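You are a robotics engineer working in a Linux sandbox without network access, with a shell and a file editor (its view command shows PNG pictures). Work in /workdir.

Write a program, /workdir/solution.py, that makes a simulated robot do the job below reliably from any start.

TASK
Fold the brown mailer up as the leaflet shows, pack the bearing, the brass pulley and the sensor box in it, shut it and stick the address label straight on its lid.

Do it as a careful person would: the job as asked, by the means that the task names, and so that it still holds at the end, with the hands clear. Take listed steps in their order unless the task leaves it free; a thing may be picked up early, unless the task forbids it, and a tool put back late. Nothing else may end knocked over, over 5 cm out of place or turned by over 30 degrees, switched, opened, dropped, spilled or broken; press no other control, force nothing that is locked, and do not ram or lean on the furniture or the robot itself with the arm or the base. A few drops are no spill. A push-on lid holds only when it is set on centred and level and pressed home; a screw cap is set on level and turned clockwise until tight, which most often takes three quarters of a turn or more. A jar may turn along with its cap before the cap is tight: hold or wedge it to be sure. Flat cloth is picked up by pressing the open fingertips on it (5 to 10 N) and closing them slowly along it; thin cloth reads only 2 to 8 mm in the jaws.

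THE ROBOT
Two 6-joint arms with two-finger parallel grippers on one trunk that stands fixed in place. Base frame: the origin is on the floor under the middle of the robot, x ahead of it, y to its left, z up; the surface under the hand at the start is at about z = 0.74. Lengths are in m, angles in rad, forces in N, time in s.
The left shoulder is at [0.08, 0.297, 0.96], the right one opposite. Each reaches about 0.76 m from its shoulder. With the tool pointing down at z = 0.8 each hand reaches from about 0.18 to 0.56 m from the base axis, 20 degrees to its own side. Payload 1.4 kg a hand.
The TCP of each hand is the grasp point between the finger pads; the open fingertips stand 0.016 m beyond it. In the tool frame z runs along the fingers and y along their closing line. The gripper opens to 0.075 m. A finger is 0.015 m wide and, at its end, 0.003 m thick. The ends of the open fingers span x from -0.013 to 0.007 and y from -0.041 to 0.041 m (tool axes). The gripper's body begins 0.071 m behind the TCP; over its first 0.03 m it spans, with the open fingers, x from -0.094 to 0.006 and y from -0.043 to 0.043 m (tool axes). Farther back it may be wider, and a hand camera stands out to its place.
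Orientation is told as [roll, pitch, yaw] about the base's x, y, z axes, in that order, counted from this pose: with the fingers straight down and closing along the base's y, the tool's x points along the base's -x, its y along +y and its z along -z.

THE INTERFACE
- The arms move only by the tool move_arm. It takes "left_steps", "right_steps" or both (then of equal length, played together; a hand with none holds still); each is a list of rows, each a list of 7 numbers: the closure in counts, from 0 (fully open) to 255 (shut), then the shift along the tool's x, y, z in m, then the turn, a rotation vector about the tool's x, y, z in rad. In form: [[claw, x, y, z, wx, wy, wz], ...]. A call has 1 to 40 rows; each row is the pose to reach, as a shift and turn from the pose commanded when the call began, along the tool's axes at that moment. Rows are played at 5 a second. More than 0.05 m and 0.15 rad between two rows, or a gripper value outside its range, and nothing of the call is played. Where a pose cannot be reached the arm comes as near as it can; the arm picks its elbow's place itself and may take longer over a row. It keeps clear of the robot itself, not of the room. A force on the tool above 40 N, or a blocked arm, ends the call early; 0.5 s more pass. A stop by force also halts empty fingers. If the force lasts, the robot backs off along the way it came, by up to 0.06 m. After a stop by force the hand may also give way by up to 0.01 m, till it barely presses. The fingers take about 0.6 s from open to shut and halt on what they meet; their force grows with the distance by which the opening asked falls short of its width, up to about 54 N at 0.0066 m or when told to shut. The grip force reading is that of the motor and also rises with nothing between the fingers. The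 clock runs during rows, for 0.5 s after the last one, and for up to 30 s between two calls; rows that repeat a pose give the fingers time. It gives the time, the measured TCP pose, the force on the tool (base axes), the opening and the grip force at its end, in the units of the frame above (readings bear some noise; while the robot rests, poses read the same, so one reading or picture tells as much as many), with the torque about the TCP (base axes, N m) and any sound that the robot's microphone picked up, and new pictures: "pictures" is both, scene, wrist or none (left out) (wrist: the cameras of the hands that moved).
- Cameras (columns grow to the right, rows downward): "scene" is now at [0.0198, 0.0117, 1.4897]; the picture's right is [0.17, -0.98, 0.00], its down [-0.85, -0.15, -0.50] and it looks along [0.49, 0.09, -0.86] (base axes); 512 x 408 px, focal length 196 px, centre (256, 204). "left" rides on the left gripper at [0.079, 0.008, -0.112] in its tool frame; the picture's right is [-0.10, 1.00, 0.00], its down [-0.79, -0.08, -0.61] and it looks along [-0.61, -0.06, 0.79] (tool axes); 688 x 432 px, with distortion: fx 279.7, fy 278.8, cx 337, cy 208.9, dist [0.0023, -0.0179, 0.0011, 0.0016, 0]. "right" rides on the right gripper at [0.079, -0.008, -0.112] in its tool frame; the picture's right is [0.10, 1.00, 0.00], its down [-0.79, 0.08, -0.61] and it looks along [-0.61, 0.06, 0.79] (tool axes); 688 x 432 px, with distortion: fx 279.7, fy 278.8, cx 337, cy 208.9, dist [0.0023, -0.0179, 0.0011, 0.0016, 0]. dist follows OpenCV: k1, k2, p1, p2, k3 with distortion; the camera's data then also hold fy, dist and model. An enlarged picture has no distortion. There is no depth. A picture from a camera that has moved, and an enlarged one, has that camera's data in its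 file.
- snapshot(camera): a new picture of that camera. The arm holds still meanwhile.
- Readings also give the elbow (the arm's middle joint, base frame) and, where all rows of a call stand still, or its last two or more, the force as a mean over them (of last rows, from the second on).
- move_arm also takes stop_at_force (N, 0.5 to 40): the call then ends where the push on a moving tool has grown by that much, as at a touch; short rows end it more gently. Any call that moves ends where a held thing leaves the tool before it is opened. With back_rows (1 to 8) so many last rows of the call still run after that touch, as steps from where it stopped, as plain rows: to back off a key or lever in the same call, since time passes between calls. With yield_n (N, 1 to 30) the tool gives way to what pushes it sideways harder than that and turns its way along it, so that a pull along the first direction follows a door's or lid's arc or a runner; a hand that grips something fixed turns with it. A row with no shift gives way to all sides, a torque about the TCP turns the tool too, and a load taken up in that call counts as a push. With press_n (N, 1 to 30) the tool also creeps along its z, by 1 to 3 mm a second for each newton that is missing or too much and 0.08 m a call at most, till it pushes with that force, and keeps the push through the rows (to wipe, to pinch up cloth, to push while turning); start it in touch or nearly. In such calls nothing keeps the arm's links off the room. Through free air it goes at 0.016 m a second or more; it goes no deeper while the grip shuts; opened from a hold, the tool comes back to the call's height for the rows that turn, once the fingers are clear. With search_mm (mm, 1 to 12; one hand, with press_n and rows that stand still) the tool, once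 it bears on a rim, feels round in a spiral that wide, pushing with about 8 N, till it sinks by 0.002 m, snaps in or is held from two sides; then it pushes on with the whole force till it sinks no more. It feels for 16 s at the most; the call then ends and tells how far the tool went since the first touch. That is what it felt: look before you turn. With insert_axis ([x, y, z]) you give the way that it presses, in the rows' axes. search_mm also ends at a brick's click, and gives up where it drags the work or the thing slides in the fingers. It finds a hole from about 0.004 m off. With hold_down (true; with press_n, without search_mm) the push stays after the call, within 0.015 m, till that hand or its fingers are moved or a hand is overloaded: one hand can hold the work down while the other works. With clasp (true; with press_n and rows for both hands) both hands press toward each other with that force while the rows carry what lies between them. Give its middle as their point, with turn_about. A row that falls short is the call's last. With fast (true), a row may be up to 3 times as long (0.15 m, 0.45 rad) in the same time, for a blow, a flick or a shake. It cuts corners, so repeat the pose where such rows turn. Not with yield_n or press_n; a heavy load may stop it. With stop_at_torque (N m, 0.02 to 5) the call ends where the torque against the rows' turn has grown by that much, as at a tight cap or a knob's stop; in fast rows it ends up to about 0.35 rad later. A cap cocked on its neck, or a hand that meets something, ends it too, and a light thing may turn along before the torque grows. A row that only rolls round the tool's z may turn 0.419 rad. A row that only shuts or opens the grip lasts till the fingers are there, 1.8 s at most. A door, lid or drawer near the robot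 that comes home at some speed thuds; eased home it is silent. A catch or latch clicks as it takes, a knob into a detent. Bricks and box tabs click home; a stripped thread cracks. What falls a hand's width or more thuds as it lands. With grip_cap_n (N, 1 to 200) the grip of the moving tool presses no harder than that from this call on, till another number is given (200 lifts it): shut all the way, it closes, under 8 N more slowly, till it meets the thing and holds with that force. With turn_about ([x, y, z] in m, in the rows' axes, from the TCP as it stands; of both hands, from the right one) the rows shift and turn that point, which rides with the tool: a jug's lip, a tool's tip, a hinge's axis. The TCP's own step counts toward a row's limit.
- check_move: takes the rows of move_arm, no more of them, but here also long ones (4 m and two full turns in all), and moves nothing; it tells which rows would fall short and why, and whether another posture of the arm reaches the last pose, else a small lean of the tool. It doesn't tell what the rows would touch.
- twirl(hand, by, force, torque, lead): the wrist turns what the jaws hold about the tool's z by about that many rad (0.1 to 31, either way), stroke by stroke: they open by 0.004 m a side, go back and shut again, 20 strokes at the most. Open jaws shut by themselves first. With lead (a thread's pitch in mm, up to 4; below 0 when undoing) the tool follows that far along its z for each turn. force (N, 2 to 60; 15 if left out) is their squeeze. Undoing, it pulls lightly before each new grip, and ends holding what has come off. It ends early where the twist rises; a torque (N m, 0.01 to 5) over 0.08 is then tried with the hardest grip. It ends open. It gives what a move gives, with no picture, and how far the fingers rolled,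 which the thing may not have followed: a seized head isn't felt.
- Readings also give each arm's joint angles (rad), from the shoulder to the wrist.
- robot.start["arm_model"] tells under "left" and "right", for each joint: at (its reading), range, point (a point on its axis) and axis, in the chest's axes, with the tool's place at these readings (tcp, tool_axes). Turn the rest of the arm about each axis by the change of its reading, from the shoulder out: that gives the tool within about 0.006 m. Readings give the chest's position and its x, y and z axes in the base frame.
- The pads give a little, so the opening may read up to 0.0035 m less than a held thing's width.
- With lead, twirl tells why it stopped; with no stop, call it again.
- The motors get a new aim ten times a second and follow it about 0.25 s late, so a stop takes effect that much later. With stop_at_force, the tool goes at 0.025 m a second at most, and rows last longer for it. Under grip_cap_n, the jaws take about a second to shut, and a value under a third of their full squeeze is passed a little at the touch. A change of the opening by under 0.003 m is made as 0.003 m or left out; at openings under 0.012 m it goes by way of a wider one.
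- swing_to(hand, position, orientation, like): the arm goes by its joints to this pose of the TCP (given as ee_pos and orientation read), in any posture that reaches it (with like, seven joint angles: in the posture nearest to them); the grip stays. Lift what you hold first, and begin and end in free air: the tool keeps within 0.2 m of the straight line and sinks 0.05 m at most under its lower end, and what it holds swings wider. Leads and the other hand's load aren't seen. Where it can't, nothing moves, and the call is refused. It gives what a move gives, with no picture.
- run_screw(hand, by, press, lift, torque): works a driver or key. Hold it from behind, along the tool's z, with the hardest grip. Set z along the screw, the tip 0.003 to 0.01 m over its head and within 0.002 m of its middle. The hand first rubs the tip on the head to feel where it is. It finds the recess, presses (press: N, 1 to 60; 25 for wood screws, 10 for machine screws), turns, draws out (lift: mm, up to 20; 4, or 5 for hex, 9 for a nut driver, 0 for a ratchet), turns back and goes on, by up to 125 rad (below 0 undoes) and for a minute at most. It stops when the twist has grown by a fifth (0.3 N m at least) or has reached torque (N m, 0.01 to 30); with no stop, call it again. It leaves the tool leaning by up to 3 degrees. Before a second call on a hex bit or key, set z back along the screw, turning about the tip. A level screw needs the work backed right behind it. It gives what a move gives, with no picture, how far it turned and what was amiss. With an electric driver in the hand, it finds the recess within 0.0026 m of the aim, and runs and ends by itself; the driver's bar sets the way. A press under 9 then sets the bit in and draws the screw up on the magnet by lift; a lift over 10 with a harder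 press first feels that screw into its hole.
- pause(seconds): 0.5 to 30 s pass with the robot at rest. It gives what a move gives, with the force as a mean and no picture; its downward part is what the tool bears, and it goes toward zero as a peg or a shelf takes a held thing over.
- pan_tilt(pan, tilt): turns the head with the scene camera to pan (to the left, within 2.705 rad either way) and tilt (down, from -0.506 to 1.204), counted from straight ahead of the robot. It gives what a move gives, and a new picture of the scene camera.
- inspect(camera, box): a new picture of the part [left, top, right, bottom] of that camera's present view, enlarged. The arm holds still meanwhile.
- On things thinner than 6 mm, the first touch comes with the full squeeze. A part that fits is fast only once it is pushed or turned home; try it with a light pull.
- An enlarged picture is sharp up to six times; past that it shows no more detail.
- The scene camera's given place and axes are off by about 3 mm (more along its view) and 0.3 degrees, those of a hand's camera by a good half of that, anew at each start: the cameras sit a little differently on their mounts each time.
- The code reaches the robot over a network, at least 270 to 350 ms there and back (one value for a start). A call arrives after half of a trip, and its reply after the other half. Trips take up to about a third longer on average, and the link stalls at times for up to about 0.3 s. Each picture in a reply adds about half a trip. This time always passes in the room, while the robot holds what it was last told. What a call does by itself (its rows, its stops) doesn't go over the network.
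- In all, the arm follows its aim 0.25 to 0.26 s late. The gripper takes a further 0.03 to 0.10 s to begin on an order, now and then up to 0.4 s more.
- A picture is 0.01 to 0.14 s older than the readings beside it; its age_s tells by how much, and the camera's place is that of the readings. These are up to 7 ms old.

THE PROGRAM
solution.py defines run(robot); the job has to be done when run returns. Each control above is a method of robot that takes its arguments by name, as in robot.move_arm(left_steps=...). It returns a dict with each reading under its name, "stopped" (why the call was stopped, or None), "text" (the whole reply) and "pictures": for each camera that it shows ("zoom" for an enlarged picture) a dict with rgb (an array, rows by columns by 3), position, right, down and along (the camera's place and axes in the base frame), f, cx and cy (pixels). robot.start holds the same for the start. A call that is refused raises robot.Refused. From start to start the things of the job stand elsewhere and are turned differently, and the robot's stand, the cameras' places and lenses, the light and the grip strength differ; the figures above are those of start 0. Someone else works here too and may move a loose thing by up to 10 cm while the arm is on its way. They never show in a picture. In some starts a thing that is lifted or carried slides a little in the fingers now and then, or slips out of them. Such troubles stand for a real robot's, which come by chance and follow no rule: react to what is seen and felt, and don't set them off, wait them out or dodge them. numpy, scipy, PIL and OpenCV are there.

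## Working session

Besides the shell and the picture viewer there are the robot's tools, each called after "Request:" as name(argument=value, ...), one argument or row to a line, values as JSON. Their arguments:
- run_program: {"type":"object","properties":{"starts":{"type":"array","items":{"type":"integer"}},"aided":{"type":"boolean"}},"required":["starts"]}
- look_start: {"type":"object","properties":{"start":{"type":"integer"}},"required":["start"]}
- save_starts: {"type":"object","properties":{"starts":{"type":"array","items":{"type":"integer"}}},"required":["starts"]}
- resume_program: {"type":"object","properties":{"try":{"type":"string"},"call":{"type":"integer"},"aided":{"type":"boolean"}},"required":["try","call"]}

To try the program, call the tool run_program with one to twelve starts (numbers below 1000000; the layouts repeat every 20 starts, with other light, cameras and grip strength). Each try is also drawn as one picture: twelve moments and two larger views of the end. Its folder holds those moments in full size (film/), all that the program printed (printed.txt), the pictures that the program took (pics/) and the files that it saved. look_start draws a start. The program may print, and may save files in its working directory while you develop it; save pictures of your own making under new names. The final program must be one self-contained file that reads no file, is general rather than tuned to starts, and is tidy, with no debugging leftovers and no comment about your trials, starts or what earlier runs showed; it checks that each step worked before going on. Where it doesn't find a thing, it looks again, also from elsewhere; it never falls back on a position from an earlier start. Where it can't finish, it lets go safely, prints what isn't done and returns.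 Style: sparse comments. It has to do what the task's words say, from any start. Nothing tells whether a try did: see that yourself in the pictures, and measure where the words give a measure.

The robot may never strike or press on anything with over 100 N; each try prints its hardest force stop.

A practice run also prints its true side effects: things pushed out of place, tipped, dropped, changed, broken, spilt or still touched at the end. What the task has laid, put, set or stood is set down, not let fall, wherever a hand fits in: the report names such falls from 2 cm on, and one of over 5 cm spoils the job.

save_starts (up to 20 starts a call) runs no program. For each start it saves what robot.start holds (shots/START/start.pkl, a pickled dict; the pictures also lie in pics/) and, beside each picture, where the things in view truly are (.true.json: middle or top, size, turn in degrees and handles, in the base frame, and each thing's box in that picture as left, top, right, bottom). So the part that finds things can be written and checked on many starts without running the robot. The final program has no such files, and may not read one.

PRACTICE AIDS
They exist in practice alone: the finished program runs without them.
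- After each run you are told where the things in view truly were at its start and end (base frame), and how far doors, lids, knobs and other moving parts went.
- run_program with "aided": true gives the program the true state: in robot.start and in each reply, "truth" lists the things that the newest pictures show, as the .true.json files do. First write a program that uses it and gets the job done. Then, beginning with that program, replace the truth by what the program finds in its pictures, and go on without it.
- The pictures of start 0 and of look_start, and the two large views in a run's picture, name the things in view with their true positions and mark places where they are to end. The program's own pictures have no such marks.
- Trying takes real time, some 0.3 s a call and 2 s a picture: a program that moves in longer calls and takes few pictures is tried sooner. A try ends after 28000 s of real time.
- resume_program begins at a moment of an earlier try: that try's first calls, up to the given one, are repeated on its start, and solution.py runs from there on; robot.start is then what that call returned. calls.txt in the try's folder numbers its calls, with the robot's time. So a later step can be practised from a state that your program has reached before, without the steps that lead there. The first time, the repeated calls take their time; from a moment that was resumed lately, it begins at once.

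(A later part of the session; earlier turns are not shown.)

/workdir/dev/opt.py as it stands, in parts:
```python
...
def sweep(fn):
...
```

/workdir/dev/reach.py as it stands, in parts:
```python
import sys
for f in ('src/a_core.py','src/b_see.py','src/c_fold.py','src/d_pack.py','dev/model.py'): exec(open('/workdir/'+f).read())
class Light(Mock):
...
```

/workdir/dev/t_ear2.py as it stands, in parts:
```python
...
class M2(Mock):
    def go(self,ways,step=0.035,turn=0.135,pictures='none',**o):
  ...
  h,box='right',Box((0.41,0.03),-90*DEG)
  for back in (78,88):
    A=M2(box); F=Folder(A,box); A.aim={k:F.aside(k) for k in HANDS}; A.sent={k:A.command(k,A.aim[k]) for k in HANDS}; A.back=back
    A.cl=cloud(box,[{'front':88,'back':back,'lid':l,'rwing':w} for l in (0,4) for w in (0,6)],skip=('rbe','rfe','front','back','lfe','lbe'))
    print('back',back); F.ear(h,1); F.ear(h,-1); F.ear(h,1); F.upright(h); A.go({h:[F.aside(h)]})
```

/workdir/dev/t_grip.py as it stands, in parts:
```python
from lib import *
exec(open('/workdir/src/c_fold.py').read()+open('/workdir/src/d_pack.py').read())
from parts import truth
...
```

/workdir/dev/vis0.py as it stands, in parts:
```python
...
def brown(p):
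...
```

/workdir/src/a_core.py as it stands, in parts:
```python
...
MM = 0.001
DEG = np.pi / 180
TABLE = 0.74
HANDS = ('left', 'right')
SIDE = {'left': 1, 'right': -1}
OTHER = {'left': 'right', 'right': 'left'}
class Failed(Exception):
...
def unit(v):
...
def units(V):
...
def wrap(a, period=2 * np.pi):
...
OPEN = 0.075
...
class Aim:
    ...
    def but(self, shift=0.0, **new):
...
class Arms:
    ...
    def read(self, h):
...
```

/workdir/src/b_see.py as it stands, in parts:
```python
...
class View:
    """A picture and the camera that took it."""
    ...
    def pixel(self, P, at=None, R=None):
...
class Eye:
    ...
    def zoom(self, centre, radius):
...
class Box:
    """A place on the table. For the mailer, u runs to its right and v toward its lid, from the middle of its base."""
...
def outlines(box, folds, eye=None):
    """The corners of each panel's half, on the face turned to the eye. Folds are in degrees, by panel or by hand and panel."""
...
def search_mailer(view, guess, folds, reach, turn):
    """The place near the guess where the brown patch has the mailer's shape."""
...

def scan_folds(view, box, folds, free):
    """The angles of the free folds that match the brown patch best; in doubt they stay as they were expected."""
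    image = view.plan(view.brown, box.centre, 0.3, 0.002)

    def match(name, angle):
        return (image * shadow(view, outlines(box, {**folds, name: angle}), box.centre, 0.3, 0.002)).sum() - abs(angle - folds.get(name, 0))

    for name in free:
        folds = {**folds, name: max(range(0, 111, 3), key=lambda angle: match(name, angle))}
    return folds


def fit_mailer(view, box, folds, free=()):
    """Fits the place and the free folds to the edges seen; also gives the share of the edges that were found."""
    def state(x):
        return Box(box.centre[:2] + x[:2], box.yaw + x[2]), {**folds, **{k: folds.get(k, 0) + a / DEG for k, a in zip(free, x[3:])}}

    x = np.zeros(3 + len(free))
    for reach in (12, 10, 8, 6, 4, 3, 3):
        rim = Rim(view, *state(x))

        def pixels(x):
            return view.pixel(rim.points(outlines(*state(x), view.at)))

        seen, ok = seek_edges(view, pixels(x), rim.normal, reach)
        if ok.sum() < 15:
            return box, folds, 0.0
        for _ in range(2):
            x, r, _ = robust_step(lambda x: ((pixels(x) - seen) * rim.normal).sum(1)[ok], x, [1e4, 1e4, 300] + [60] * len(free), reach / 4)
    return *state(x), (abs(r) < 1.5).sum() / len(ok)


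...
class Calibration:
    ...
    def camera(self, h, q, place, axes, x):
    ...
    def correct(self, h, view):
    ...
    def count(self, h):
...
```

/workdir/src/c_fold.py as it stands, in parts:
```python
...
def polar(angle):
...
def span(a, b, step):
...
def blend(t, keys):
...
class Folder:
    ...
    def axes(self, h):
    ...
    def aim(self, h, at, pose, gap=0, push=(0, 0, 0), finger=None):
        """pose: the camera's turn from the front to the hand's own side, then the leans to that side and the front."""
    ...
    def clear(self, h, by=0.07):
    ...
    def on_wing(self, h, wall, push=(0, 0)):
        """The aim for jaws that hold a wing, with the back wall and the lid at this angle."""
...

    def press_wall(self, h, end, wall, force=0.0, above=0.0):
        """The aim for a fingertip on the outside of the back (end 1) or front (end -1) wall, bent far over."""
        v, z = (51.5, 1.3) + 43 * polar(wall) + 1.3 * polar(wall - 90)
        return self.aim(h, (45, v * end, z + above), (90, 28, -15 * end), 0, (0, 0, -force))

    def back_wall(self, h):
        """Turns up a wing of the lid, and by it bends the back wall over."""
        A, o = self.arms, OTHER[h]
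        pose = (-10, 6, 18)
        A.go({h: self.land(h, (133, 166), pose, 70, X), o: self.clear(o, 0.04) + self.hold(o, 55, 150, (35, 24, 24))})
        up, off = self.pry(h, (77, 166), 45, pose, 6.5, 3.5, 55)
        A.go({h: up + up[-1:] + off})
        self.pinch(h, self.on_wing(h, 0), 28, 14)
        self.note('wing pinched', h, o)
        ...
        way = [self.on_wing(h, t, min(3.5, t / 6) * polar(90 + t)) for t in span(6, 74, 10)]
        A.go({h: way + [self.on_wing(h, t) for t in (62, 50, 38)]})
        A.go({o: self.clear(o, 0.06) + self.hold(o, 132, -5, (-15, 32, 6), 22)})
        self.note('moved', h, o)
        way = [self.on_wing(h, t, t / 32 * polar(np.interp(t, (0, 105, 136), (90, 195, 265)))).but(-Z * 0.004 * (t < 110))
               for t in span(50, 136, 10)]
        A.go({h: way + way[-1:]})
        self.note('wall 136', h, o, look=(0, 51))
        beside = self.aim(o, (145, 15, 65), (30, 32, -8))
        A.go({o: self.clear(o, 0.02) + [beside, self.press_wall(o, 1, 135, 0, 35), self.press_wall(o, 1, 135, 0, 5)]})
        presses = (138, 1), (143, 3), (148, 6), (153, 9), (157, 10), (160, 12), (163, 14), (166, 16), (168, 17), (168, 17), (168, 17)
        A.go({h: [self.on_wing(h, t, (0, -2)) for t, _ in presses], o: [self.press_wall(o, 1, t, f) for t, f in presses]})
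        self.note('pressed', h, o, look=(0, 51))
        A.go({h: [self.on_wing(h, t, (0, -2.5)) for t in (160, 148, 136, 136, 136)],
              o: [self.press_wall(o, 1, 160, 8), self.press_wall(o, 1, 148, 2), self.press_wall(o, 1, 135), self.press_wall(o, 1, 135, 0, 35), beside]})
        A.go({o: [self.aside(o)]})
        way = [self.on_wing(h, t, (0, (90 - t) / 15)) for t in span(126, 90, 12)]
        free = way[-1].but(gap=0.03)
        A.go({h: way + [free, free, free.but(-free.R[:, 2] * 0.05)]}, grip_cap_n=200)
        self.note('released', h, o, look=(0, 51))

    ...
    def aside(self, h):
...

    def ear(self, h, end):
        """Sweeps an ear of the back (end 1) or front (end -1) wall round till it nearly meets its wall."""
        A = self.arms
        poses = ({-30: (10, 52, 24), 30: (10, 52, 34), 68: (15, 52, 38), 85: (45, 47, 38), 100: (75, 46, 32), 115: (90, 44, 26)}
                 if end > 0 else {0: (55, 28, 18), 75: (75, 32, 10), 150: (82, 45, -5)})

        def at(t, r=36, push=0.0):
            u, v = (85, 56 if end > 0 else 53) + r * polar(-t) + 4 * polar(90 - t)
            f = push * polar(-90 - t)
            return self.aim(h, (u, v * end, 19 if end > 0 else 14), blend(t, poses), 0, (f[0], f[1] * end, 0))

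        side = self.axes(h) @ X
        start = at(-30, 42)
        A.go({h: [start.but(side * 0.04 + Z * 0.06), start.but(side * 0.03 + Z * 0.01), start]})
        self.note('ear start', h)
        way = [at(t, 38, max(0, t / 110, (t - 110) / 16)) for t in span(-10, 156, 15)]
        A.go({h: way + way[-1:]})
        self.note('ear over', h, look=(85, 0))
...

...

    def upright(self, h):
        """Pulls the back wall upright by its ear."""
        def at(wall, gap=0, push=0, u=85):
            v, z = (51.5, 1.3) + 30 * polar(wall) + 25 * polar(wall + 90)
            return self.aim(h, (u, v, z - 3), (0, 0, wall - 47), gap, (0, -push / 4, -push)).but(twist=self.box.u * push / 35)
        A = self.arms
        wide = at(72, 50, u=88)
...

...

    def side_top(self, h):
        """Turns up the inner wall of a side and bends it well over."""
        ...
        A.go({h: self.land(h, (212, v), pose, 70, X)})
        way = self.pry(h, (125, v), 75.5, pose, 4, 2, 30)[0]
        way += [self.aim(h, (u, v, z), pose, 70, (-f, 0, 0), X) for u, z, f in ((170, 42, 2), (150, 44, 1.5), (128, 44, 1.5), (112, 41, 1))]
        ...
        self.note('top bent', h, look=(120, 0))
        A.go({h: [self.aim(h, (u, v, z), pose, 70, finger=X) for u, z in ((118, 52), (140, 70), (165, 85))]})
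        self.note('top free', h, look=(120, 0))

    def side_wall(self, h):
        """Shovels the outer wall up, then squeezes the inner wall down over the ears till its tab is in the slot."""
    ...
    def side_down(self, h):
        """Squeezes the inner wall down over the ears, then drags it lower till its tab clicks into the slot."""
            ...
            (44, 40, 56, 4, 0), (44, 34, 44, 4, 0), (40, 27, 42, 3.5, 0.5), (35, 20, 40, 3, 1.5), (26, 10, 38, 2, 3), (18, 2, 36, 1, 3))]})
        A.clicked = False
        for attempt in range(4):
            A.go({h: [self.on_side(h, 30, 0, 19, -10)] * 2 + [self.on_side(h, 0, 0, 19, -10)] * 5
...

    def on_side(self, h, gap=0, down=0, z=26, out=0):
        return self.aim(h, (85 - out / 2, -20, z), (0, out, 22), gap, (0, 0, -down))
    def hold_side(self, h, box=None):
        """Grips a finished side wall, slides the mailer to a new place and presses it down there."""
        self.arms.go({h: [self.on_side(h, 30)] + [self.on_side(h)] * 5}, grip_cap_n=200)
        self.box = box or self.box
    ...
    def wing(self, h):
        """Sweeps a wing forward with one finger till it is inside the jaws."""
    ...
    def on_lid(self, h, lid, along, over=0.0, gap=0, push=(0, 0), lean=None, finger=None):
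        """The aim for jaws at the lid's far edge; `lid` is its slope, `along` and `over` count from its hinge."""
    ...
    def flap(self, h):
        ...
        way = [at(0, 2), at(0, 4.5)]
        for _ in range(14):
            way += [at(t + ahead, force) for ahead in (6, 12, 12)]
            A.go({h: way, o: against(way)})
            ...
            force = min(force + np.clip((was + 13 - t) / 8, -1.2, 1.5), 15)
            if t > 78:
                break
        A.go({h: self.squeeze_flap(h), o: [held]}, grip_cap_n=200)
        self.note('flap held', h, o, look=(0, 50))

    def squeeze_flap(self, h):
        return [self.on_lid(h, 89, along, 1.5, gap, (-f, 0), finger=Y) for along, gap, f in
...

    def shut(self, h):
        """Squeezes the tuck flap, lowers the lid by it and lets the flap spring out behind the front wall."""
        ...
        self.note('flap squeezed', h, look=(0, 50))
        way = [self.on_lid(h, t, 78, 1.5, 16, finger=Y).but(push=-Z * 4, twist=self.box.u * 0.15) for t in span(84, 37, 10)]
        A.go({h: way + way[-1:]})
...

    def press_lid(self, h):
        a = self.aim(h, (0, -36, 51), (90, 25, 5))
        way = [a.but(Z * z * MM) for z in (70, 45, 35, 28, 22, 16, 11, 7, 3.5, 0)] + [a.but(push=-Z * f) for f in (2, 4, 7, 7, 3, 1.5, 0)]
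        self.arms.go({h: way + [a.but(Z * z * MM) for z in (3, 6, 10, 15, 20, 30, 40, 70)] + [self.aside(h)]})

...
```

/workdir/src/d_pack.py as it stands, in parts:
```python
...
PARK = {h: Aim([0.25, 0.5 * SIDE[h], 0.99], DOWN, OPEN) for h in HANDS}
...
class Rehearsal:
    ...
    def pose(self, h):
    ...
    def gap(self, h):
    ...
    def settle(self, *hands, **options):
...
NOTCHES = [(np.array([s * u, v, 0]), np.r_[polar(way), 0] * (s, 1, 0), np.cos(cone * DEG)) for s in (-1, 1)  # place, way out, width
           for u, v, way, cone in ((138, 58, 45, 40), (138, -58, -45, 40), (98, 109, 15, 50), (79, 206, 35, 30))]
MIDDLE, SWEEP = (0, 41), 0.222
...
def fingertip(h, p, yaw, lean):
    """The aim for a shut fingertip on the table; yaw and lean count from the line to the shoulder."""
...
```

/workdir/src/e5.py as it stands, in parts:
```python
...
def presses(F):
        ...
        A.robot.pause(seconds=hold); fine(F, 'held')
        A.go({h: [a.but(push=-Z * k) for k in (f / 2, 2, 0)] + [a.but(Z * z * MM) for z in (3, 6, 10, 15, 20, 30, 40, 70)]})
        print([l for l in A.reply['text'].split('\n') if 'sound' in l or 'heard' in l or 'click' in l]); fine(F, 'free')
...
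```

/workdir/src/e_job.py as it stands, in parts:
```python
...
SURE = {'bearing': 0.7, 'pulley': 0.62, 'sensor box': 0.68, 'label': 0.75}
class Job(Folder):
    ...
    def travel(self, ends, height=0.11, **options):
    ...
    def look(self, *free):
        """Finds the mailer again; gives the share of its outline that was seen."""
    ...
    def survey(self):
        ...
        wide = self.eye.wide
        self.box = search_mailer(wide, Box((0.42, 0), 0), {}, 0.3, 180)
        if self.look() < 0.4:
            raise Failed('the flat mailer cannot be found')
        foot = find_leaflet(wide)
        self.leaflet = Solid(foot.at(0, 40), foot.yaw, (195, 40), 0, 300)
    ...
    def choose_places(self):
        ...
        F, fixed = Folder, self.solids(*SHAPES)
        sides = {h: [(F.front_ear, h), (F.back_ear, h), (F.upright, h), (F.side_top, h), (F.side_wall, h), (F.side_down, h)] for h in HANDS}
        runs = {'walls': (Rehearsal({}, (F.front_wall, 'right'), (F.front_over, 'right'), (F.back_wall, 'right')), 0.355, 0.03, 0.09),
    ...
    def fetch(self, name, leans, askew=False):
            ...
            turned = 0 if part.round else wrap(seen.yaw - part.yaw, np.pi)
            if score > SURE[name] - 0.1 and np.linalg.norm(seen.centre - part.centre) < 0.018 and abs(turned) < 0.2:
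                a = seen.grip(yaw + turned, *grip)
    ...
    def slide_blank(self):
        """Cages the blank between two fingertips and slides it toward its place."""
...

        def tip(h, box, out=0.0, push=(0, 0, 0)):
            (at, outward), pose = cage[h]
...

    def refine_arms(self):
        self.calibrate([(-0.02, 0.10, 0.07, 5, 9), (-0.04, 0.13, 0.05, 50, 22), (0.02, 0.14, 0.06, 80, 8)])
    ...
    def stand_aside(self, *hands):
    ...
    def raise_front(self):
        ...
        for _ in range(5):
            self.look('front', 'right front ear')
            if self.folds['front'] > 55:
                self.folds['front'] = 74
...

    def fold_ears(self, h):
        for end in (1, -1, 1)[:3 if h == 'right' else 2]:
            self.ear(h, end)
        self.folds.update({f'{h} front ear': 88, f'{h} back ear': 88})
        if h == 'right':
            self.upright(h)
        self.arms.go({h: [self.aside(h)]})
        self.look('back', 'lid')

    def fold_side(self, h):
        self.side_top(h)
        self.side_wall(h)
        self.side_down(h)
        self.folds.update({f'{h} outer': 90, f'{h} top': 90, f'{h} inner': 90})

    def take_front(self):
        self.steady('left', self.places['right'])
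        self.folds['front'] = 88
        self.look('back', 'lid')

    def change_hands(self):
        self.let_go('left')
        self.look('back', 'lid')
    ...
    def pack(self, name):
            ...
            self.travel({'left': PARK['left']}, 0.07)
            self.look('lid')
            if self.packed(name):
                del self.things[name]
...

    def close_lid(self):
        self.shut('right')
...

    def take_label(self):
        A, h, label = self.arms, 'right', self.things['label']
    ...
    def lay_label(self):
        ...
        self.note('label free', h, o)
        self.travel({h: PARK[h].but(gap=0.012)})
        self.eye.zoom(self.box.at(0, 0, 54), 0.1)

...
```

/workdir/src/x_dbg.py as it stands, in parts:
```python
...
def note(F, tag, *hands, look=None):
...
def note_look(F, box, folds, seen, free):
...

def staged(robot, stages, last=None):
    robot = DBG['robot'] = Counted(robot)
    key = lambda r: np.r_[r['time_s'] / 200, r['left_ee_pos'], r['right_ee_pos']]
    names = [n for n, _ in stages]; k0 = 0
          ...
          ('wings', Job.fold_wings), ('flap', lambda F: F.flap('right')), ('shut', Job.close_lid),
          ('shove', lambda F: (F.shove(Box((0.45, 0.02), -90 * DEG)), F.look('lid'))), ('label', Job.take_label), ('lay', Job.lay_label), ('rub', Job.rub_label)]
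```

```bash
cd /workdir; ./lg 085 'edge:|top bent|side up' | cut -c1-110; ./lg 085_start43 '' 12 | cut -c1-140; python3 dev/mont.py 2 0.9 runs/085_start43/pics/$(ls runs/085_start43/pics | grep zoom.png | tail -1) runs/085_start41/pics/$(ls runs/085_start41/pics | grep zoom.png | tail -1)
```

```text
## 085_start41
 72 [190] edge: r(91 -69 15) e(-7 0 3) g70 F(2 1 -2) l(40 -25 4) e(4 -1 -2) g0 F(0 1 23)
 88 [242] edge: r(84 167 11) e(-3 -5 -1) g71 F(7 -2 -1) l(60 145 2) e(5 -5 -4) g0 F(-1 0 20)
122 [365] edge: r(163 -30 11) e(-3 -3 -2) g71 F(2 0 -1) l(58 -59 29) e(3 -1 0) g3 F(0 -2 19)
123 [368] top bent: r(78 -29 41) e(8 -2 1) g70 F(2 -1 2)
126 [378] side up: r(59 -29 69) e(-1 -5 -1) g73 F(4 -1 0)
## 085_start42
 78 [206] edge: r(93 -69 14) e(-5 0 0) g70 F(7 -1 -1) l(40 -21 5) e(4 3 -1) g0 F(0 1 22)
 94 [258] edge: r(83 170 12) e(-4 -2 -4) g71 F(11 -7 0) l(59 146 4) e(4 -4 -1) g0 F(1 -1 21)
128 [378] edge: r(163 -25 13) e(-3 2 -1) g70 F(2 5 -3) l(58 -57 31) e(4 7 2) g3 F(1 0 17)
129 [381] top bent: r(74 -26 42) e(3 1 1) g70 F(2 -1 1)
132 [391] side up: r(59 -25 68) e(-1 -1 -1) g73 F(6 -2 2)
## 085_start43
 28 [98] edge: r(94 -67 11) e(-5 2 -2) g71 F(5 0 -2) l(40 -28 5) e(4 -4 -1) g0 F(1 1 25)
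 44 [149] edge: r(87 171 13) e(-1 0 -1) g71 F(6 -1 -3) l(57 142 3) e(2 -8 -3) g0 F(0 -1 22)
 78 [269] edge: r(164 -27 12) e(-2 0 -2) g70 F(0 3 -1) l(60 -59 27) e(3 -1 -3) g2 F(1 -1 18)
 79 [273] top bent: r(72 -27 41) e(1 1 0) g70 F(-2 2 0)
 82 [283] side up: r(61 -24 67) e(0 0 -3) g73 F(3 0 -1)
## 085_start45
 87 [235] edge: r(94 -70 12) e(-4 -1 -1) g71 F(6 0 0) l(42 -24 5) e(6 0 -1) g0 F(1 0 25)
103 [288] edge: r(84 170 16) e(-3 -1 0) g71 F(8 -3 0) l(61 146 4) e(6 -4 -2) g0 F(0 0 22)
137 [409] edge: r(163 -32 12) e(-2 -5 -3) g70 F(4 1 -1) l(61 -56 23) e(5 0 -6) g2 F(0 -1 18)
138 [412] top bent: r(82 -30 41) e(11 -2 -2) g70 F(2 0 2)
141 [422] side up: r(60 -30 70) e(-1 -6 -2) g75 F(4 -1 0)
162 [481] edge: l(163 -25 13) e(-3 2 -2) g71 F(3 -1 -1) r(88 -26 22) e(5 -5 -6) g9 F(-2 1 13)
163 [484] top bent: l(78 -24 42) e(8 3 -1) g70 F(2 -1 2)
166 [495] side up: l(59 -26 70) e(-2 -1 -3) g73 F(3 0 0)
## 085_start46
## 085_start47
 88 [258] edge: r(90 -70 8) e(-8 -1 -2) g70 F(4 0 -1) l(42 -26 -4) e(6 -2 -9) g0 F(0 1 20)
 96 [286] edge: r(64 -60 19) e(-34 9 6) g70 F(1 0 0) l(47 -31 -5) e(11 -7 -11) g0 F(0 2 20)
 98 [293] edge: r(64 -59 20) e(-35 10 8) g70 F(-1 4 -2) l(47 -32 -5) e(11 -8 -11) g0 F(-1 1 22)
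100 [300] edge: r(63 -60 20) e(-36 9 7) g70 F(0 0 -2) l(46 -31 -5) e(10 -7 -11) g0 F(-1 2 20)
102 [307] edge: r(64 -60 19) e(-34 9 6) g70 F(0 0 -1) l(46 -31 -5) e(10 -7 -11) g0 F(0 1 20)
104 [314] edge: r(64 -59 19) e(-34 10 7) g70 F(0 0 -1) l(46 -31 -5) e(10 -7 -11) g0 F(0 1 21)
113 [344] edge: r(61 -55 26) e(-38 14 14) g70 F(3 -2 0) l(50 -29 -5) e(14 -5 -10) g0 F(-2 1 21)
115 [352] edge: r(61 -55 25) e(-37 14 13) g70 F(0 0 -1) l(50 -29 -5) e(14 -5 -10) g0 F(-2 1 22)
117 [359] edge: r(61 -56 25) e(-37 13 13) g70 F(-1 -1 -1) l(50 -29 -5) e(14 -5 -10) g0 F(-1 1 21)
119 [366] edge: r(61 -55 25) e(-37 14 13) g70 F(1 0 0) l(50 -29 -5) e(14 -5 -10) g0 F(0 0 22)
121 [373] edge: r(62 -55 25) e(-37 15 13) g70 F(0 0 -2) l(50 -29 -5) e(14 -5 -10) g0 F(-2 0 22)
129 [400] edge: r(61 -57 23) e(-38 12 13) g70 F(0 0 -1) l(52 -29 -5) e(16 -5 -10) g0 F(-2 1 21)
131 [407] edge: r(61 -56 24) e(-37 13 14) g70 F(1 -1 0) l(51 -29 -4) e(15 -5 -10) g0 F(-1 0 22)
133 [414] edge: r(61 -57 24) e(-37 13 14) g70 F(0 1 -1) l(51 -29 -4) e(15 -5 -10) g0 F(-2 1 22)
135 [421] edge: r(61 -56 24) e(-37 13 14) g70 F(2 -1 0) l(51 -29 -4) e(15 -5 -10) g0 F(-2 1 21)
137 [429] edge: r(60 -57 24) e(-38 12 14) g70 F(0 3 -3) l(51 -29 -4) e(15 -5 -10) g0 F(-1 1 22)
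145 [456] edge: r(62 -58 24) e(-36 11 13) g70 F(1 0 -1) l(51 -28 -4) e(15 -4 -10) g0 F(-1 1 23)
147 [463] edge: r(61 -58 23) e(-37 11 13) g70 F(0 1 -1) l(51 -28 -4) e(15 -4 -10) g0 F(-1 0 21)
149 [470] edge: r(61 -59 23) e(-37 11 13) g70 F(-1 5 -2) l(51 -28 -4) e(15 -4 -10) g0 F(-1 1 21)
151 [478] edge: r(63 -57 23) e(-35 12 13) g70 F(-2 3 -3) l(51 -28 -4) e(15 -4 -10) g0 F(-1 0 22)
153 [485] edge: r(62 -58 22) e(-36 11 12) g70 F(1 0 -2) l(51 -28 -4) e(15 -4 -10) g0 F(-1 1 22)
## 085_start43
!! stopped in row 3 (right hand): the held thing left the tool; the commanded pose is now the 2 of 13 []
 85 [292] squeezed: r(89 -27 10) e(4 -7 -10) g8 F(-1 -2 -5)
 86 [295] rolled: r(92 -33 13) e(-1 -13 -7) g12 F(6 -4 15)
 88 [301] squeezed: r(87 -19 24) e(2 1 4) g8 F(1 -1 2)
 89 [304] rolled: r(92 -24 19) e(0 -4 0) g14 F(3 -2 19)
 91 [310] squeezed: r(87 -18 22) e(2 2 3) g8 F(1 0 1)
 92 [312] rolled: r(93 -24 18) e(0 -4 -2) g14 F(3 -1 21)
!! stopped in row 3 (right hand): the force on the tool passed its limit at 40 N (the reading 2 of 7 []
 95 [321] squeezed: r(90 -21 19) e(5 -1 0) g8 F(2 0 0)
 96 [323] rolled: r(96 -27 14) e(4 -7 -5) g14 F(4 -1 21)
!! stopped in row 3 (right hand): the force on the tool passed its limit at 40 N (the reading 2 of 7 []
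FAILED a side wall does not latch
```

View /tmp/m.png

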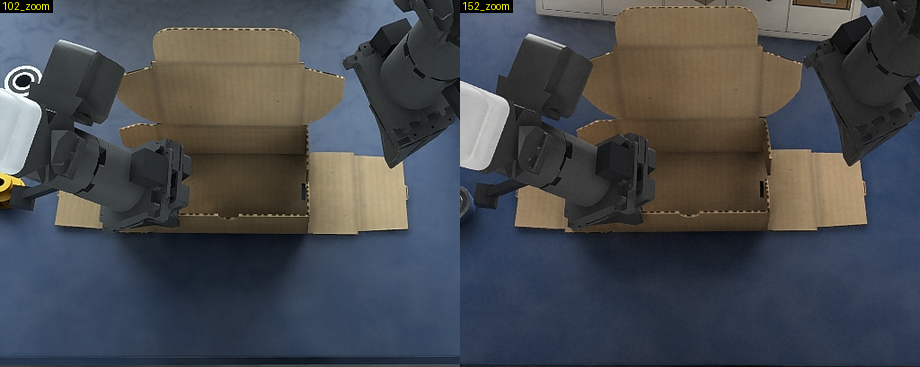

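```bash
cd /workdir; cp -r src src_old3; python3 - <<'EOF'
import re
def sub(f, a, b, n=1):
    s=open(f).read(); assert s.count(a)>=1, (f,a); open(f,'w').write(s.replace(a,b) if n==0 else s.replace(a,b,n))
def between(f, a, b, new):
    s=open(f).read(); i=s.index(a); j=s.index(b,i); open(f,'w').write(s[:i]+new+s[j:])
c='src/c_fold.py'
# back wall press with feedback
between(c,"    def press_wall(","    def back_wall(",'''    def press_wall(self, h, wall, force=0.0, above=0.0):
        """The aim for a fingertip on the outside of the back wall, bent far over."""
        v, z = (51.5, 1.3) + 43 * polar(wall) + 1.3 * polar(wall - 90)
        return self.aim(h, (45, v, z + above), (90, 28, -15), 0, (0, *(force * polar(max(wall, 154) + 90))))

    def crease_back(self, h):
        """Presses the back wall down so far that it springs back nearly upright; this hand follows with the wing."""
        A, o = self.arms, OTHER[h]
        beside = self.aim(o, (145, 15, 65), (30, 32, -8))
        A.go({o: self.clear(o, 0.02) + [beside, self.press_wall(o, 131, 0, 35), self.press_wall(o, 131, 0, 5)]})
        wall, force, way = 135, 7.0, [(132, 1), (135, 3), (138, 5)]
        for _ in range(8):
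            way += [(min(wall + 8, 158), force)] * 2
            A.go({h: [self.on_wing(h, t, (0, -2)) for t, _ in way], o: [self.press_wall(o, t, f) for t, f in way]})
            tip = (A.pose(o)[0] - self.press_wall(o, 180).p) @ self.box.R / MM + (0, -43, 1.3)
            wall, way = 180 - np.arctan2(tip[2] - 2, -tip[1]) / DEG, []
            self.note('wall %.0f r %.0f force %.1f' % (wall, np.hypot(*tip[1:]), force), h, o, look=(0, 51))
            if wall > 150:
                break
            force += 1.5
        A.go({h: [self.on_wing(h, t, (0, -2.5)) for t in (150, 143, 136, 136, 136)],
              o: [self.press_wall(o, 150, 6), self.press_wall(o, 143, 2), self.press_wall(o, 133), self.press_wall(o, 133, 0, 35), beside]})
        A.go({o: [self.aside(o)]})

''')
between(c,"        beside = self.aim(o, (145, 15, 65), (30, 32, -8))\n        A.go({o: self.clear(o, 0.02) + [beside, self.press_wall(o, 1,","        way = [self.on_wing(h, t, (0, (90 - t) / 15))","        self.crease_back(h)\n")
between(c,"    def ear(self","    def upright(",'''    def sweep(self, h, end, poses, back):
        """Sweeps an ear of the back (end 1) or front (end -1) wall through the angles that the poses are given for."""
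        A, first, last = self.arms, min(poses), max(poses)

        def at(t, r=36, push=0.0):
            u, v = (85, 56 if end > 0 else 53) + r * polar(-t) + 4 * polar(90 - t)
            f = push * polar(-90 - t)
            return self.aim(h, (u, v * end, 19 if end > 0 else 14), blend(t, poses), 0, (f[0], f[1] * end, 0))

        side, start = self.axes(h) @ X, at(first, 42)
        A.go({h: [start.but(side * 0.04 + Z * 0.06), start.but(side * 0.03 + Z * 0.01), start]})
        way = [at(t, 38, max(0, t / 110, (t - 110) / 16)) for t in span(first + 20, last, 15)]
        A.go({h: way + way[-1:]})
        self.note('ear over', h, look=(85, 0))
        way = [at(t) for t in span(last - 20, back, 20)]
        A.go({h: way + [way[-1].but(side * 0.04 + Z * 0.05)]})
        self.note('ear free', h, look=(85, 0))

    def ears(self, h):
        """Folds both ears of a side in; the back one takes two strokes, as the hand has to get round the wing."""
        self.sweep(h, 1, {-30: (5, 55, 24), 30: (0, 55, 30), 95: (-10, 58, 28)}, 65)
        self.sweep(h, -1, {-30: (55, 28, 18), 0: (55, 28, 18), 75: (75, 32, 10), 156: (82, 45, -5)}, 75)
        self.sweep(h, 1, {20: (90, 47, 43), 60: (90, 44, 34), 120: (90, 41, 26), 156: (90, 41, 30)}, 75)

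''')
sub(c,"(0, 0, wall - 47)","(0, 0, 0.6 * wall - 8)")
sub(c,"    def side_top(self, h):","    def side_top(self, h, thrust=4.5):")
sub(c,"pose, 4, 2, 30)[0]","pose, thrust, 2, 30)[0]")
sub(c,"A.go({h: [self.aim(h, (u, v, z), pose, 70, finger=X) for u, z in ((118, 52), (140, 70), (165, 85))]})","A.go({h: [self.aim(h, (u, v, z), pose, 70, finger=X) for u, z in ((118, 52), (140, 70), (165, 85))] + [self.aside(h).but(gap=OPEN)]})")
between(c,"        A.clicked = False\n","    def on_side(",'''        A.clicked, over = False, self.on_side(h, 30, z=70)
        for attempt in range(3):
            A.go({h: [self.on_side(h, 30, 0, 19, -10)] * 2 + [self.on_side(h, 0, 0, 19, -10)] * 5
                  + [self.on_side(h, 0, 0, 19, out) for out in (-4, 3, 3, 0, 0)]}, grip_cap_n=200)
            self.note('squeezed', h, look=(85, 0))
            if A.gap(h) < 0.012:
                way = [self.on_side(h, 0, 7 + roll / 2, 19, -roll).but(twist=SIDE[h] * self.box.v * roll / 8.5) for roll in (4, 8, 12, 15, 15, 15)]
                A.go({h: way})
                self.note('rolled', h, look=(85, 0))
                eased = self.on_side(h, 0, 3, 19, -12)
                A.go({h: [eased, eased.but(gap=0.012), self.on_side(h, 20, 0, 19, -10), self.on_side(h, 30, 0, 19, -8), self.on_side(h, 30), over]})
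                for u in (82, 78, 86):
                    if not A.clicked:
                        self.press_side(h, u)
                if A.clicked:
                    return
                A.go({h: [over]})
        raise Failed('a side wall does not latch')

    def press_side(self, h, u):
        """Presses the top of a side wall down with a fingertip."""
        a = self.aim(h, (u, -4, 56), (90, 4, 4))
        self.arms.go({h: [a.but(Z * 0.035), a.but(Z * 0.012)]})
        self.arms.settle(h)
        way = [a.but(Z * z * MM) for z in (7, 3, 0)] + [a.but(push=-Z * f) for f in (2, 5, 10, 15, 20, 24, 27, 27)]
        self.arms.go({h: way}, resume=0)
        self.note('top pressed', h, look=(85, 0))
        self.arms.go({h: [a, a.but(Z * 0.035)]})

''')
sub(c,"self.arms.go({h: [self.on_side(h, 30)] + [self.on_side(h)] * 5}, grip_cap_n=200)","over = [] if self.arms.aim[h].push.any() else [self.on_side(h, 30, z=70)]\n        self.arms.go({h: over + [self.on_side(h, 30)] + [self.on_side(h)] * 5}, grip_cap_n=200)")
# flap
sub(c,"for _ in range(14):\n            way += [at(t + ahead, force) for ahead in (6, 12, 12)]","for _ in range(18):\n            way += [at(min(t + ahead, 112), force) for ahead in (6, 12, 12)]")
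sub(c,"""            if t > 78:
                break
        A.go({h: self.squeeze_flap(h), o: [held]}, grip_cap_n=200)""","""            if t > 97:
                break
        way = [self.on_lid(h, 89, along, 1.5, gap, (-share * force, 0), finger=Y) for along, gap, share in
               ((89, 44, 0.85), (88, 38, 0.8), (85, 33, 0.7), (82, 29, 0.5), (82, 26, 0.3), (82, 26, 0.15), (82, 26, 0.1))]
        A.go({h: way, o: [held]}, grip_cap_n=200)""")
between(c,"    def squeeze_flap(","    def shut(","")
between(c,"        way = [self.on_lid(h, t, 78, 1.5, 16, finger=Y)","    def press_lid(",'''        way = [self.on_lid(h, t, 82, 1.5, 26, finger=Y).but(push=-Z * 4, twist=self.box.u * 0.15) for t in span(84, 37, 10)]
        A.go({h: way + way[-1:]})
        self.note('lowered', h, look=(0, 0))
        A.go({h: [self.on_lid(h, t, 81, 1.3, gap, (0, -3), lean, Y) for t, lean, gap in
                  ((31, 55, 26), (26, 55, 26), (22, 53, 26), (18, 50, 27), (18, 50, 27))]})
        self.note('entered', h, look=(0, 0))
        A.go({h: [self.on_lid(h, t, 80, 1.3, gap, (0, -3.5), lean, Y) for t, lean, gap in ((17, 35, 33), (15, 15, 46), (13, 8, 56))]})
        self.note('unrolled', h, look=(0, 0))
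        A.go({h: [self.on_lid(h, t, 80, 1.3, 56, (0, -f), 8, Y) for t, f in ((10, 5), (4, 7), (0, 9), (-1, 10), (-1, 10))]})
        self.note('home', h, look=(0, 0))
        way = [self.on_lid(h, 0, 80, 1.3, 56, (0, -f), 8, Y) for f in (6, 3, 1.5, 0)]
        A.go({h: way + [way[-1].but(Z * z * MM) for z in (3, 6, 10, 15, 22, 32, 50, 100)]})
        self.note('off', h, look=(0, 0))

''')
sub(c,"for z in (3, 6, 10, 15, 20, 30, 40, 70)] + [self.aside(h)]})","for z in (3, 6, 10, 15, 20, 30, 40, 70)]})")

b='src/b_see.py'
between(b,"def scan_folds(","def fit_mailer(",'''def scan_folds(view, box, folds, free):
    """The angles of the free folds that match the brown patch best; in doubt they stay as they were expected."""
    def match(name, angle):
        mask = np.zeros(view.brown.shape, np.uint8)
        for P in outlines(box, {**folds, name: angle}):
            cv2.fillPoly(mask, [np.round(view.pixel(P) * 16).astype(np.int32)], 1, shift=4)
        return (view.brown * mask).sum() - 3 * abs(angle - folds.get(name, 0))

    for name in free:
        folds = {**folds, name: max(range(0, 111, 3), key=lambda angle: match(name, angle))}
    return folds


''')
d='src/d_pack.py'
sub(d,"(98, 109, 15, 50), ","")
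e='src/e_job.py'
sub(e,"[(F.front_ear, h), (F.back_ear, h), (F.upright, h),","[(F.ears, h), (F.upright, h),")
sub(e,"score > SURE[name] - 0.1 and","score > 0.45 and")
between(e,"        def tip(h, box, out=0.0","    def refine_arms(",'''        rise = dict.fromkeys(HANDS, 0.0)

        def tip(h, box, out=0.0, push=(0, 0, 0)):
            (at, outward), pose = cage[h]
            return fingertip(h, box.at(*at + out * outward), *pose).but(Z * rise[h] * (1 - 0.6 * path.index(box) / len(path)), push=push)

        def squeeze(h, box):
            return 1.5 * unit(tip(OTHER[h], box).p - tip(h, box).p) - 3 * Z

        above = {h: tip(h, path[0], 20) for h in HANDS}
        self.travel({h: a.but(Z * 0.025) for h, a in above.items()})
        A.settle(*HANDS, within=0.002)
        A.go({h: [a.but(Z * z * MM) for z in (15, 10, 6, 3, 0, -3)] + [a.but(push=-Z * f) for f in (2, 3.5, 3.5)] for h, a in above.items()})
        self.note('landed', *HANDS)
        rise = {h: np.clip(A.pose(h)[0][2] - a.p[2], -0.008, 0.008) for h, a in above.items()}
        A.go({h: [tip(h, path[0], out, squeeze(h, path[0]) - 1.5 * path[0].R @ cage[h][0][1]) for out in (17, 10, 4, 0, 0)] for h in HANDS})
        self.note('seated', *HANDS)
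        ways = {h: [tip(h, b, 0, squeeze(h, b) + 1.8 * units(tip(h, b).p - tip(h, a).p)) for a, b in zip(path, path[1:])] for h in HANDS}
        if A.go({h: way + way[-1:] for h, way in ways.items()}, step=0.018, resume=0):
            self.note('slid', *HANDS)
            A.go({h: [A.aim[h].but(0.8 * np.clip(A.aim[h].p - A.pose(h)[0], -0.015, 0.015) * (1, 1, 0))] * 2 for h in HANDS}, resume=0)
            self.note('trimmed', *HANDS)
        out = {h: MM * path[-1].R @ cage[h][0][1] for h in HANDS}
        ends = {h: A.aim[h].but(p=A.pose(h)[0], push=0 * Z) for h in HANDS}
        A.go({h: [a.but(out[h] * k + Z * z * MM) for k, z in ((4, -2), (10, 2), (14, 6), (16, 14), (16, 40))] for h, a in ends.items()})
        self.box = path[-1]

    def find_mailer(self):
        """Searches the whole table for the flat blank."""
        self.box = search_mailer(self.eye.zoom(np.array([0.42, 0, TABLE]), 0.6), Box((0.42, 0), 0), {}, 0.3, 180)
        if self.look() < 0.4:
            raise Failed('the flat mailer cannot be found')

    def in_place(self, slack):
        goal = self.places['walls']
        return (abs(self.box.centre - goal.centre) < np.array([0.011, 0.022, 1]) + slack * 0.003).all() and abs(wrap(self.box.yaw - goal.yaw)) < (5 + slack) * DEG

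    def place_blank(self):
        for attempt in range(7):
            self.travel(PARK)
            if self.look() < 0.4:
                self.find_mailer()
            if self.in_place(attempt):
                return
            self.slide_blank()
        raise Failed('the flat mailer cannot be slid into place')

''')
sub(e,"""        self.box = search_mailer(wide, Box((0.42, 0), 0), {}, 0.3, 180)
        if self.look() < 0.4:
            raise Failed('the flat mailer cannot be found')
        foot""","""        self.find_mailer()
        foot""")
sub(e,"""            self.look('front', 'right front ear')
            if self.folds['front'] > 55:""","""            if self.look('front', 'right front ear') < 0.4 or self.folds['front'] < 12 and not self.in_place(8):
                self.folds = {}
                self.place_blank()
                self.travel({h: self.aside(h) for h in HANDS})
                continue
            if self.folds['front'] > 55:""")
between(e,"    def fold_ears(","    def take_front(",'''    def fold_ears(self, h):
        self.ears(h)
        self.folds.update({f'{h} front ear': 88, f'{h} back ear': 88})
        self.arms.go({h: [self.aside(h)]})
        self.look('back', 'lid', f'{h} wing')
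        if self.folds['back'] < 78:
            self.upright(h)
            self.arms.go({h: [self.aside(h)]})
            self.look('back', 'lid', f'{h} wing')

    def fold_side(self, h):
        for thrust in (4.5, 6, 7, 5):
            self.side_top(h, thrust)
            self.folds.update({f'{h} top': 55, f'{h} inner': 25})
            self.look(f'{h} top')
            if self.folds[f'{h} top'] > 30:
                break
        self.side_wall(h)
        self.side_down(h)
        self.folds.update({f'{h} outer': 90, f'{h} top': 90, f'{h} inner': 90})

''')
between(e,"    def close_lid(","    def take_label(",'''    def lid_angle(self, h):
        """Looks at the lid from the side with a hand camera."""
        a = self.aim(h, (170, -10, 85), (90, 30, 0), 75)
        self.arms.go({h: [a.but(Z * 0.05), a, a]}, pictures='wrist')
        view = self.cal.correct(h, View(self.arms.reply['pictures'][h]))
        folds = scan_folds(view, self.box, self.folds, ['lid'])
        box, folds, seen = fit_mailer(view, self.box, folds, ['lid'])
        self.note_look(box, folds, seen, ['lid'])
        return folds['lid']

    def close_lid(self):
        self.shut('right')
        self.folds.update({'lid': 90, 'flap': 90, 'left wing': 90, 'right wing': 90})
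        self.stand_aside('right')
        self.look()
        if self.lid_angle('right') < 86:
            self.stand_aside('right')
            self.press_lid('right')
            self.stand_aside('right')
            self.look()
            self.lid_angle('right')

''')
sub(e,"        self.travel({h: PARK[h].but(gap=0.012)})\n","        A.go({h: [at(12, 12, 45).but(self.box.u * 0.13 + Z * 0.03)]})\n        self.travel({h: PARK[h].but(gap=0.012)})\n")
sub(e,"        self.look('lid')\n        score, place","        self.look()\n        score, place")
x='src/x_dbg.py'
sub(x,"F.look('lid'))), ('label'","F.look())), ('label'")
sub(x,"def staged(robot, stages, last=None):\n","def staged(robot, stages, last=None):\n    if ':' in last: last = dict(k.split(':') for k in last.split(',')).get(os.getcwd().split('start')[-1])\n")
EOF
python3 - <<'EOF'
import re
s=open('/workdir/dev/t_ear2.py').read().replace("F.ear(h,1); F.ear(h,-1); F.ear(h,1); F.upright(h)","F.ears(h); A.go({h:[F.aside(h)]}); F.upright(h) if back<80 else F.press_side(h,82)").replace("for back in (78,88)","for back in (76,88)")
open('/workdir/dev/t_ear2.py','w').write(s)
EOF
python3 dev/t_ear2.py; cat dev/t_plan.py | head -50
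```

```text
back 76
r 45 50 48 37 28(66) 30(45) 31(35) 42(30) 40(36) 24(15)
r 26(19) 29(23) 29(24) 28(39) 27(40) 25(37) 20(30) 15(23) 15(23)
r 21(32) 25(35) 31(57) 38(82)
r 50(92) 60 69 70 71 72 74 77 82 65 45 35
r 35 33 32 31 32 33 34 31 30 30 28 25 25 25
r 28 32 32 32 35 38 41
r 46 49 42 43 45 42 32 22
r 26 29 32 34 31 28 23 18 13 13
r 20 23 27 30 32 37 35
r 38 42 45 50 54 53 53 52 47
r 45 40 35 31 29 29 14 3 2 2 2 2 2 2
r 4 8 16 27 27 27
r 23 19 19 19 19 19 41 56
r 51 49 48 47 46 48 47
back 88
r 38 37 31(59) 28(46) 32(38) 34(36) 33(35) 46(30) 40(41) 22(18)
r 25(22) 27(24) 27(24) 27(21) 25(20) 21(23) 17(15) 11(7) 11(7)
r 18(17) 20(17) 28(37) 28(62)
r 32(66) 40(74) 48(78) 58(91) 55 62 66 69 71 51 31 17
r 15 14 12 11 11 11 12 10 8 8 10 12 13 13
r 11 10 10 10 12 11 24
r 33 35 34 38 41 38 32 16
r 17 18 19 18 17 13 9 6 1 1
r 6 9 14 16 16 27 25
r 27 28 31 36 38 36 34 32 30
r 22 10 4 0 -7 -2 5 15 13
r 13 13 13 13 13 13 13 13 13 13 13
r 13 13 13 13 13 13 15
r 5 -2 -7 0 4 10 22 30
from lib import *
exec(''.join(open('/workdir/src/'+f).read() for f in ('c_fold.py','d_pack.py','e_job.py')))
from parts import truth
NAME={'bearing':'bearing','pulley':'brass pulley','sensor box':'sensor box'}
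LEAF={0:(.70,.12,-90),1:(.664,.06,-96),2:(.724,-.07,-86),3:(.72,.1,-90),4:(.64,.13,-90),5:(.732,-.132,-90),6:(.572,-.096,-90),7:(.648,.0,-90),8:(.756,.044,-92),9:(.58,-.096,-82),10:(.68,.04,-90),11:(.624,.05,-82),12:(.704,-.112,-84),13:(.672,-.116,-80),14:(.78,0,-90),15:(.66,-.1,-90),16:(.70,.1,-90),17:(.732,0,-86),18:(.73,-.03,-90),19:(.724,.05,-102)}
FR={5:.294,8:.298,14:.296,17:.25,18:.25,19:.25}
Folder.note=lambda *a,**k:None
I=lambda v:' '.join('%d'%round(x) for x in v)
def job(s):
    T=truth(s); J=Job.__new__(Job); J.folds={}; m=T['brown mailer']; J.box=Box(m['centre'],m['yaw']*DEG)
    J.things={n:Part(n,T[k]['centre'],T[k]['yaw']*DEG) for n,k in NAME.items()}; t=T['address label']; J.things['label']=Box(t['centre'],t['yaw']*DEG)
    f=Box(LEAF[s][:2],LEAF[s][2]*DEG); J.leaflet=Solid(f.at(0,40),f.yaw,(195,40),0,300); J.front=FR.get(s,0.2 if s in(0,1,2,3,10,12,13,15,16) else 0.187); J.left=0.51 if s in(5,6,9,12,17) else 0.56
    return J
if __name__=='__main__':
  for s in map(int,sys.argv[1:]):
    J=job(s); t0=time.time(); J.choose_places(); t1=time.time()
    print(s,{k:I([*b.centre[:2]*1000,b.yaw/DEG]) for k,b in J.places.items() if k!='lid'},I(J.pivot[:2]*1000),'t %.1f'%(t1-t0))
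    parts={n:J.things[n] for n in PACKING}; stay={n:p for n,p in parts.items() if J.packing_room(n,parts)>0.004}; o='   stay '+''.join(n[0] for n in stay)
    while len(stay)<3:
        name = max((n for n in parts if n not in stay), key=lambda n: min(0.008, parts[n].best_grip(J.solids(n), (15, 42, -25))[0]) + parts[n].centre[1] / 100)
        sp,g=parts[name].best_grip(J.solids(name),(15,0,28,42,52,-12,-25),True); p,yaw=J.parking_spot(name,g,stay); stay[name]=J.things[name]=p
        o+=' | %s sp %d g(%s)->(%s)'%(name[0],sp*1000,I([g[0]/DEG,g[1],g[2],g[3]*1000]),I([*p.centre[:2]*1000,yaw/DEG]))
    print(o,'rooms',I([1000*J.packing_room(n,stay) for n in PACKING]),'t %.1f'%(time.time()-t1)); t1=time.time(); o='   '
    for _ in range(4):
        turn=wrap(J.places['walls'].yaw-J.box.yaw); options=[]
        for part in [turn] + [np.sign(turn) * a * DEG for a in (95, 70, 45, 20, 0) if a * DEG < abs(turn) - 0.2]:
            path=J.blank_path(part,part==turn); options.append((*best_cage(path,J.solids(),J.front),path,part==turn))
            if options[-1][0]>0.008: break
        sc,cage,path,last=max(options,key=lambda o:o[0])
        cl=[min(x.distance(moved(b,rim_points({}))) for x in J.solids()) for b in path]
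        o+=' [%.0f: turn %.0f/%.0f clear %d/%d %s]'%(sc*1000,(path[-1].yaw-path[0].yaw)/DEG,turn/DEG,cl[0]*1000,min(cl[1:])*1000,cage and ';'.join(I([*c[0][0][:2],*c[1]]) for c in cage.values())); J.box=path[-1]
        if last: break
    print(o,'t %.1f'%(time.time()-t1))
```

```bash
cd /workdir; python3 - <<'EOF'
def sub(f, a, b):
    s=open(f).read(); assert s.count(a)>=1, (f,a); open(f,'w').write(s.replace(a,b,1))
c='src/c_fold.py'
sub(c,"""        a = self.aim(h, (u, -4, 56), (90, 4, 4))
        self.arms.go({h: [a.but(Z * 0.035), a.but(Z * 0.012)]})""","""        a, via = self.aim(h, (u, -6, 56), (90, 4, 4)), self.aim(h, (85, -26, 85), (60, 8, 24))
        self.arms.go({h: [via, a.but(Z * 0.025), a.but(Z * 0.012)]})""")
sub(c,"self.arms.go({h: [a, a.but(Z * 0.035)]})","self.arms.go({h: [a, a.but(Z * 0.025), via]})")
EOF
python3 dev/t_ear2.py | tail -4; (python3 dev/t_plan.py 0 1 2 3 4 5 6 7 8 9 > /tmp/p0.txt 2>&1 &) ; python3 dev/t_plan.py 10 11 12 13 14 15 16 17 18 19 > /tmp/p1.txt 2>&1; sleep 20; cat /tmp/p0.txt /tmp/p1.txt | grep -v stay | sed 's/{.*}//' | paste - - | cut -c1-250
```

```text
r 21 14 8 11 19 16 13 14 15 16 15
r 15 15 14 14 14 14 14 14 14 14 14
r 14 14 14 14 14 14 16 15 14 13 16 19
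r 11 8 14 21 30
10  396 70 t 7.2	    [21: turn 45/146 clear 119/67 138 -58 0 0;-79 206 0 -8] [19: turn 101/101 clear 70/33 -138 -58 80 10;138 58 0 0] t 3.0
11  386 30 t 6.6	    [25: turn -40/-40 clear 56/20 -138 58 0 0;138 -58 0 0] t 1.8
12  396 30 t 6.6	    [23: turn 70/162 clear 40/30 138 -58 -40 22;-79 206 0 0] [20: turn 92/92 clear 82/26 -138 -58 80 10;138 58 0 0] t 2.8
13  386 50 t 6.4	    [19: turn -70/-161 clear 42/25 79 206 -40 -8;-138 -58 0 0] [14: turn -91/-91 clear 53/34 -138 58 0 0;138 -58 0 22] t 2.7
14  436 44 t 7.3	    [25: turn 2/2 clear 72/95 -138 -58 0 0;138 58 0 0] t 0.7
15  396 30 t 7.1	    [25: turn -18/-18 clear 26/37 -138 58 0 0;138 -58 0 0] t 1.3
16  396 100 t 6.9	    [19: turn 70/110 clear 7/16 -138 -58 0 34;79 206 -40 0] [25: turn 40/40 clear 53/24 -138 -58 0 0;138 58 0 0] t 3.7
17  396 30 t 6.9	    [22: turn 26/26 clear 29/59 -138 -58 0 0;138 58 0 0] t 2.1
18  396 30 t 7.0	    [22: turn 8/8 clear 9/37 -138 -58 0 10;138 58 0 0] t 1.8
19  396 30 t 6.6	    [22: turn 9/9 clear 6/36 -138 -58 0 0;138 58 0 0] t 2.0
```

```bash
cd /workdir; sleep 5; cat /tmp/p0.txt | grep -v stay | sed 's/{.*}//' | paste - - | cut -c1-250; ./mk rub 'PEEK=("wall 1","pressed","rolled","flap","lowered","entered","unrolled","home","off","top bent")'
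```

```text
(no output)
```

```bash
cd /workdir; sleep 30; ps aux | grep t_plan | head -3; cat /tmp/p0.txt | grep -v stay | sed 's/{.*}//' | paste - - | cut -c1-250
```

```text
agent    12008  0.0  0.0   4320  2652 ?        S    20:30   0:00 grep t_plan
0  396 50 t 7.0	    [22: turn 0/0 clear 40/55 -138 58 0 0;138 -58 0 0] t 1.1
1  396 30 t 6.9	    [25: turn 9/9 clear 26/38 -138 58 0 0;138 -58 0 0] t 1.1
2  396 30 t 6.6	    [20: turn 70/152 clear 56/91 138 -58 -40 0;-79 206 40 0] [24: turn 82/82 clear 112/61 -138 -58 0 10;138 58 0 0] t 2.5
3  396 50 t 6.0	    [25: turn 24/24 clear 83/80 -138 -58 0 0;138 58 0 0] t 1.2
4  396 70 t 6.7	    [25: turn 56/56 clear 22/26 -138 -58 0 0;138 58 0 0] t 1.3
5  426 24 t 7.0	    [25: turn -20/-43 clear 33/54 -138 58 0 0;138 -58 0 0] [25: turn 0/-23 clear 87/87 -138 58 0 0;138 -58 0 0] [25: turn 0/-23 clear 87/87 -138 58 0 0;138 -58 0 0] [25: turn 0/-23 clear 87/87 -138 58 0 0;138 -58 0 0] t 11.1
6  336 36 t 8.0	    [18: turn -52/-52 clear 49/9 -138 58 -40 -8;138 -58 0 0] t 1.9
7  396 30 t 8.7	    [10: turn -70/-147 clear 126/34 79 206 -40 0;-138 -58 0 0] [25: turn -77/-77 clear 55/35 -138 58 0 0;138 -58 0 10] t 2.0
8  436 24 t 6.9	    [25: turn -20/-39 clear 41/75 -138 58 0 0;138 -58 0 0] [25: turn 0/-19 clear 101/101 -138 58 0 0;138 -58 0 0] [25: turn 0/-19 clear 101/101 -138 58 0 0;138 -58 0 0] [25: turn 0/-19 clear 101/101 -138 58 0 0;138 -58 0 0] t 7.6
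9  336 -24 t 6.8	    [24: turn -12/-12 clear 47/0 -138 58 0 0;138 -58 0 -8] t 1.7
```

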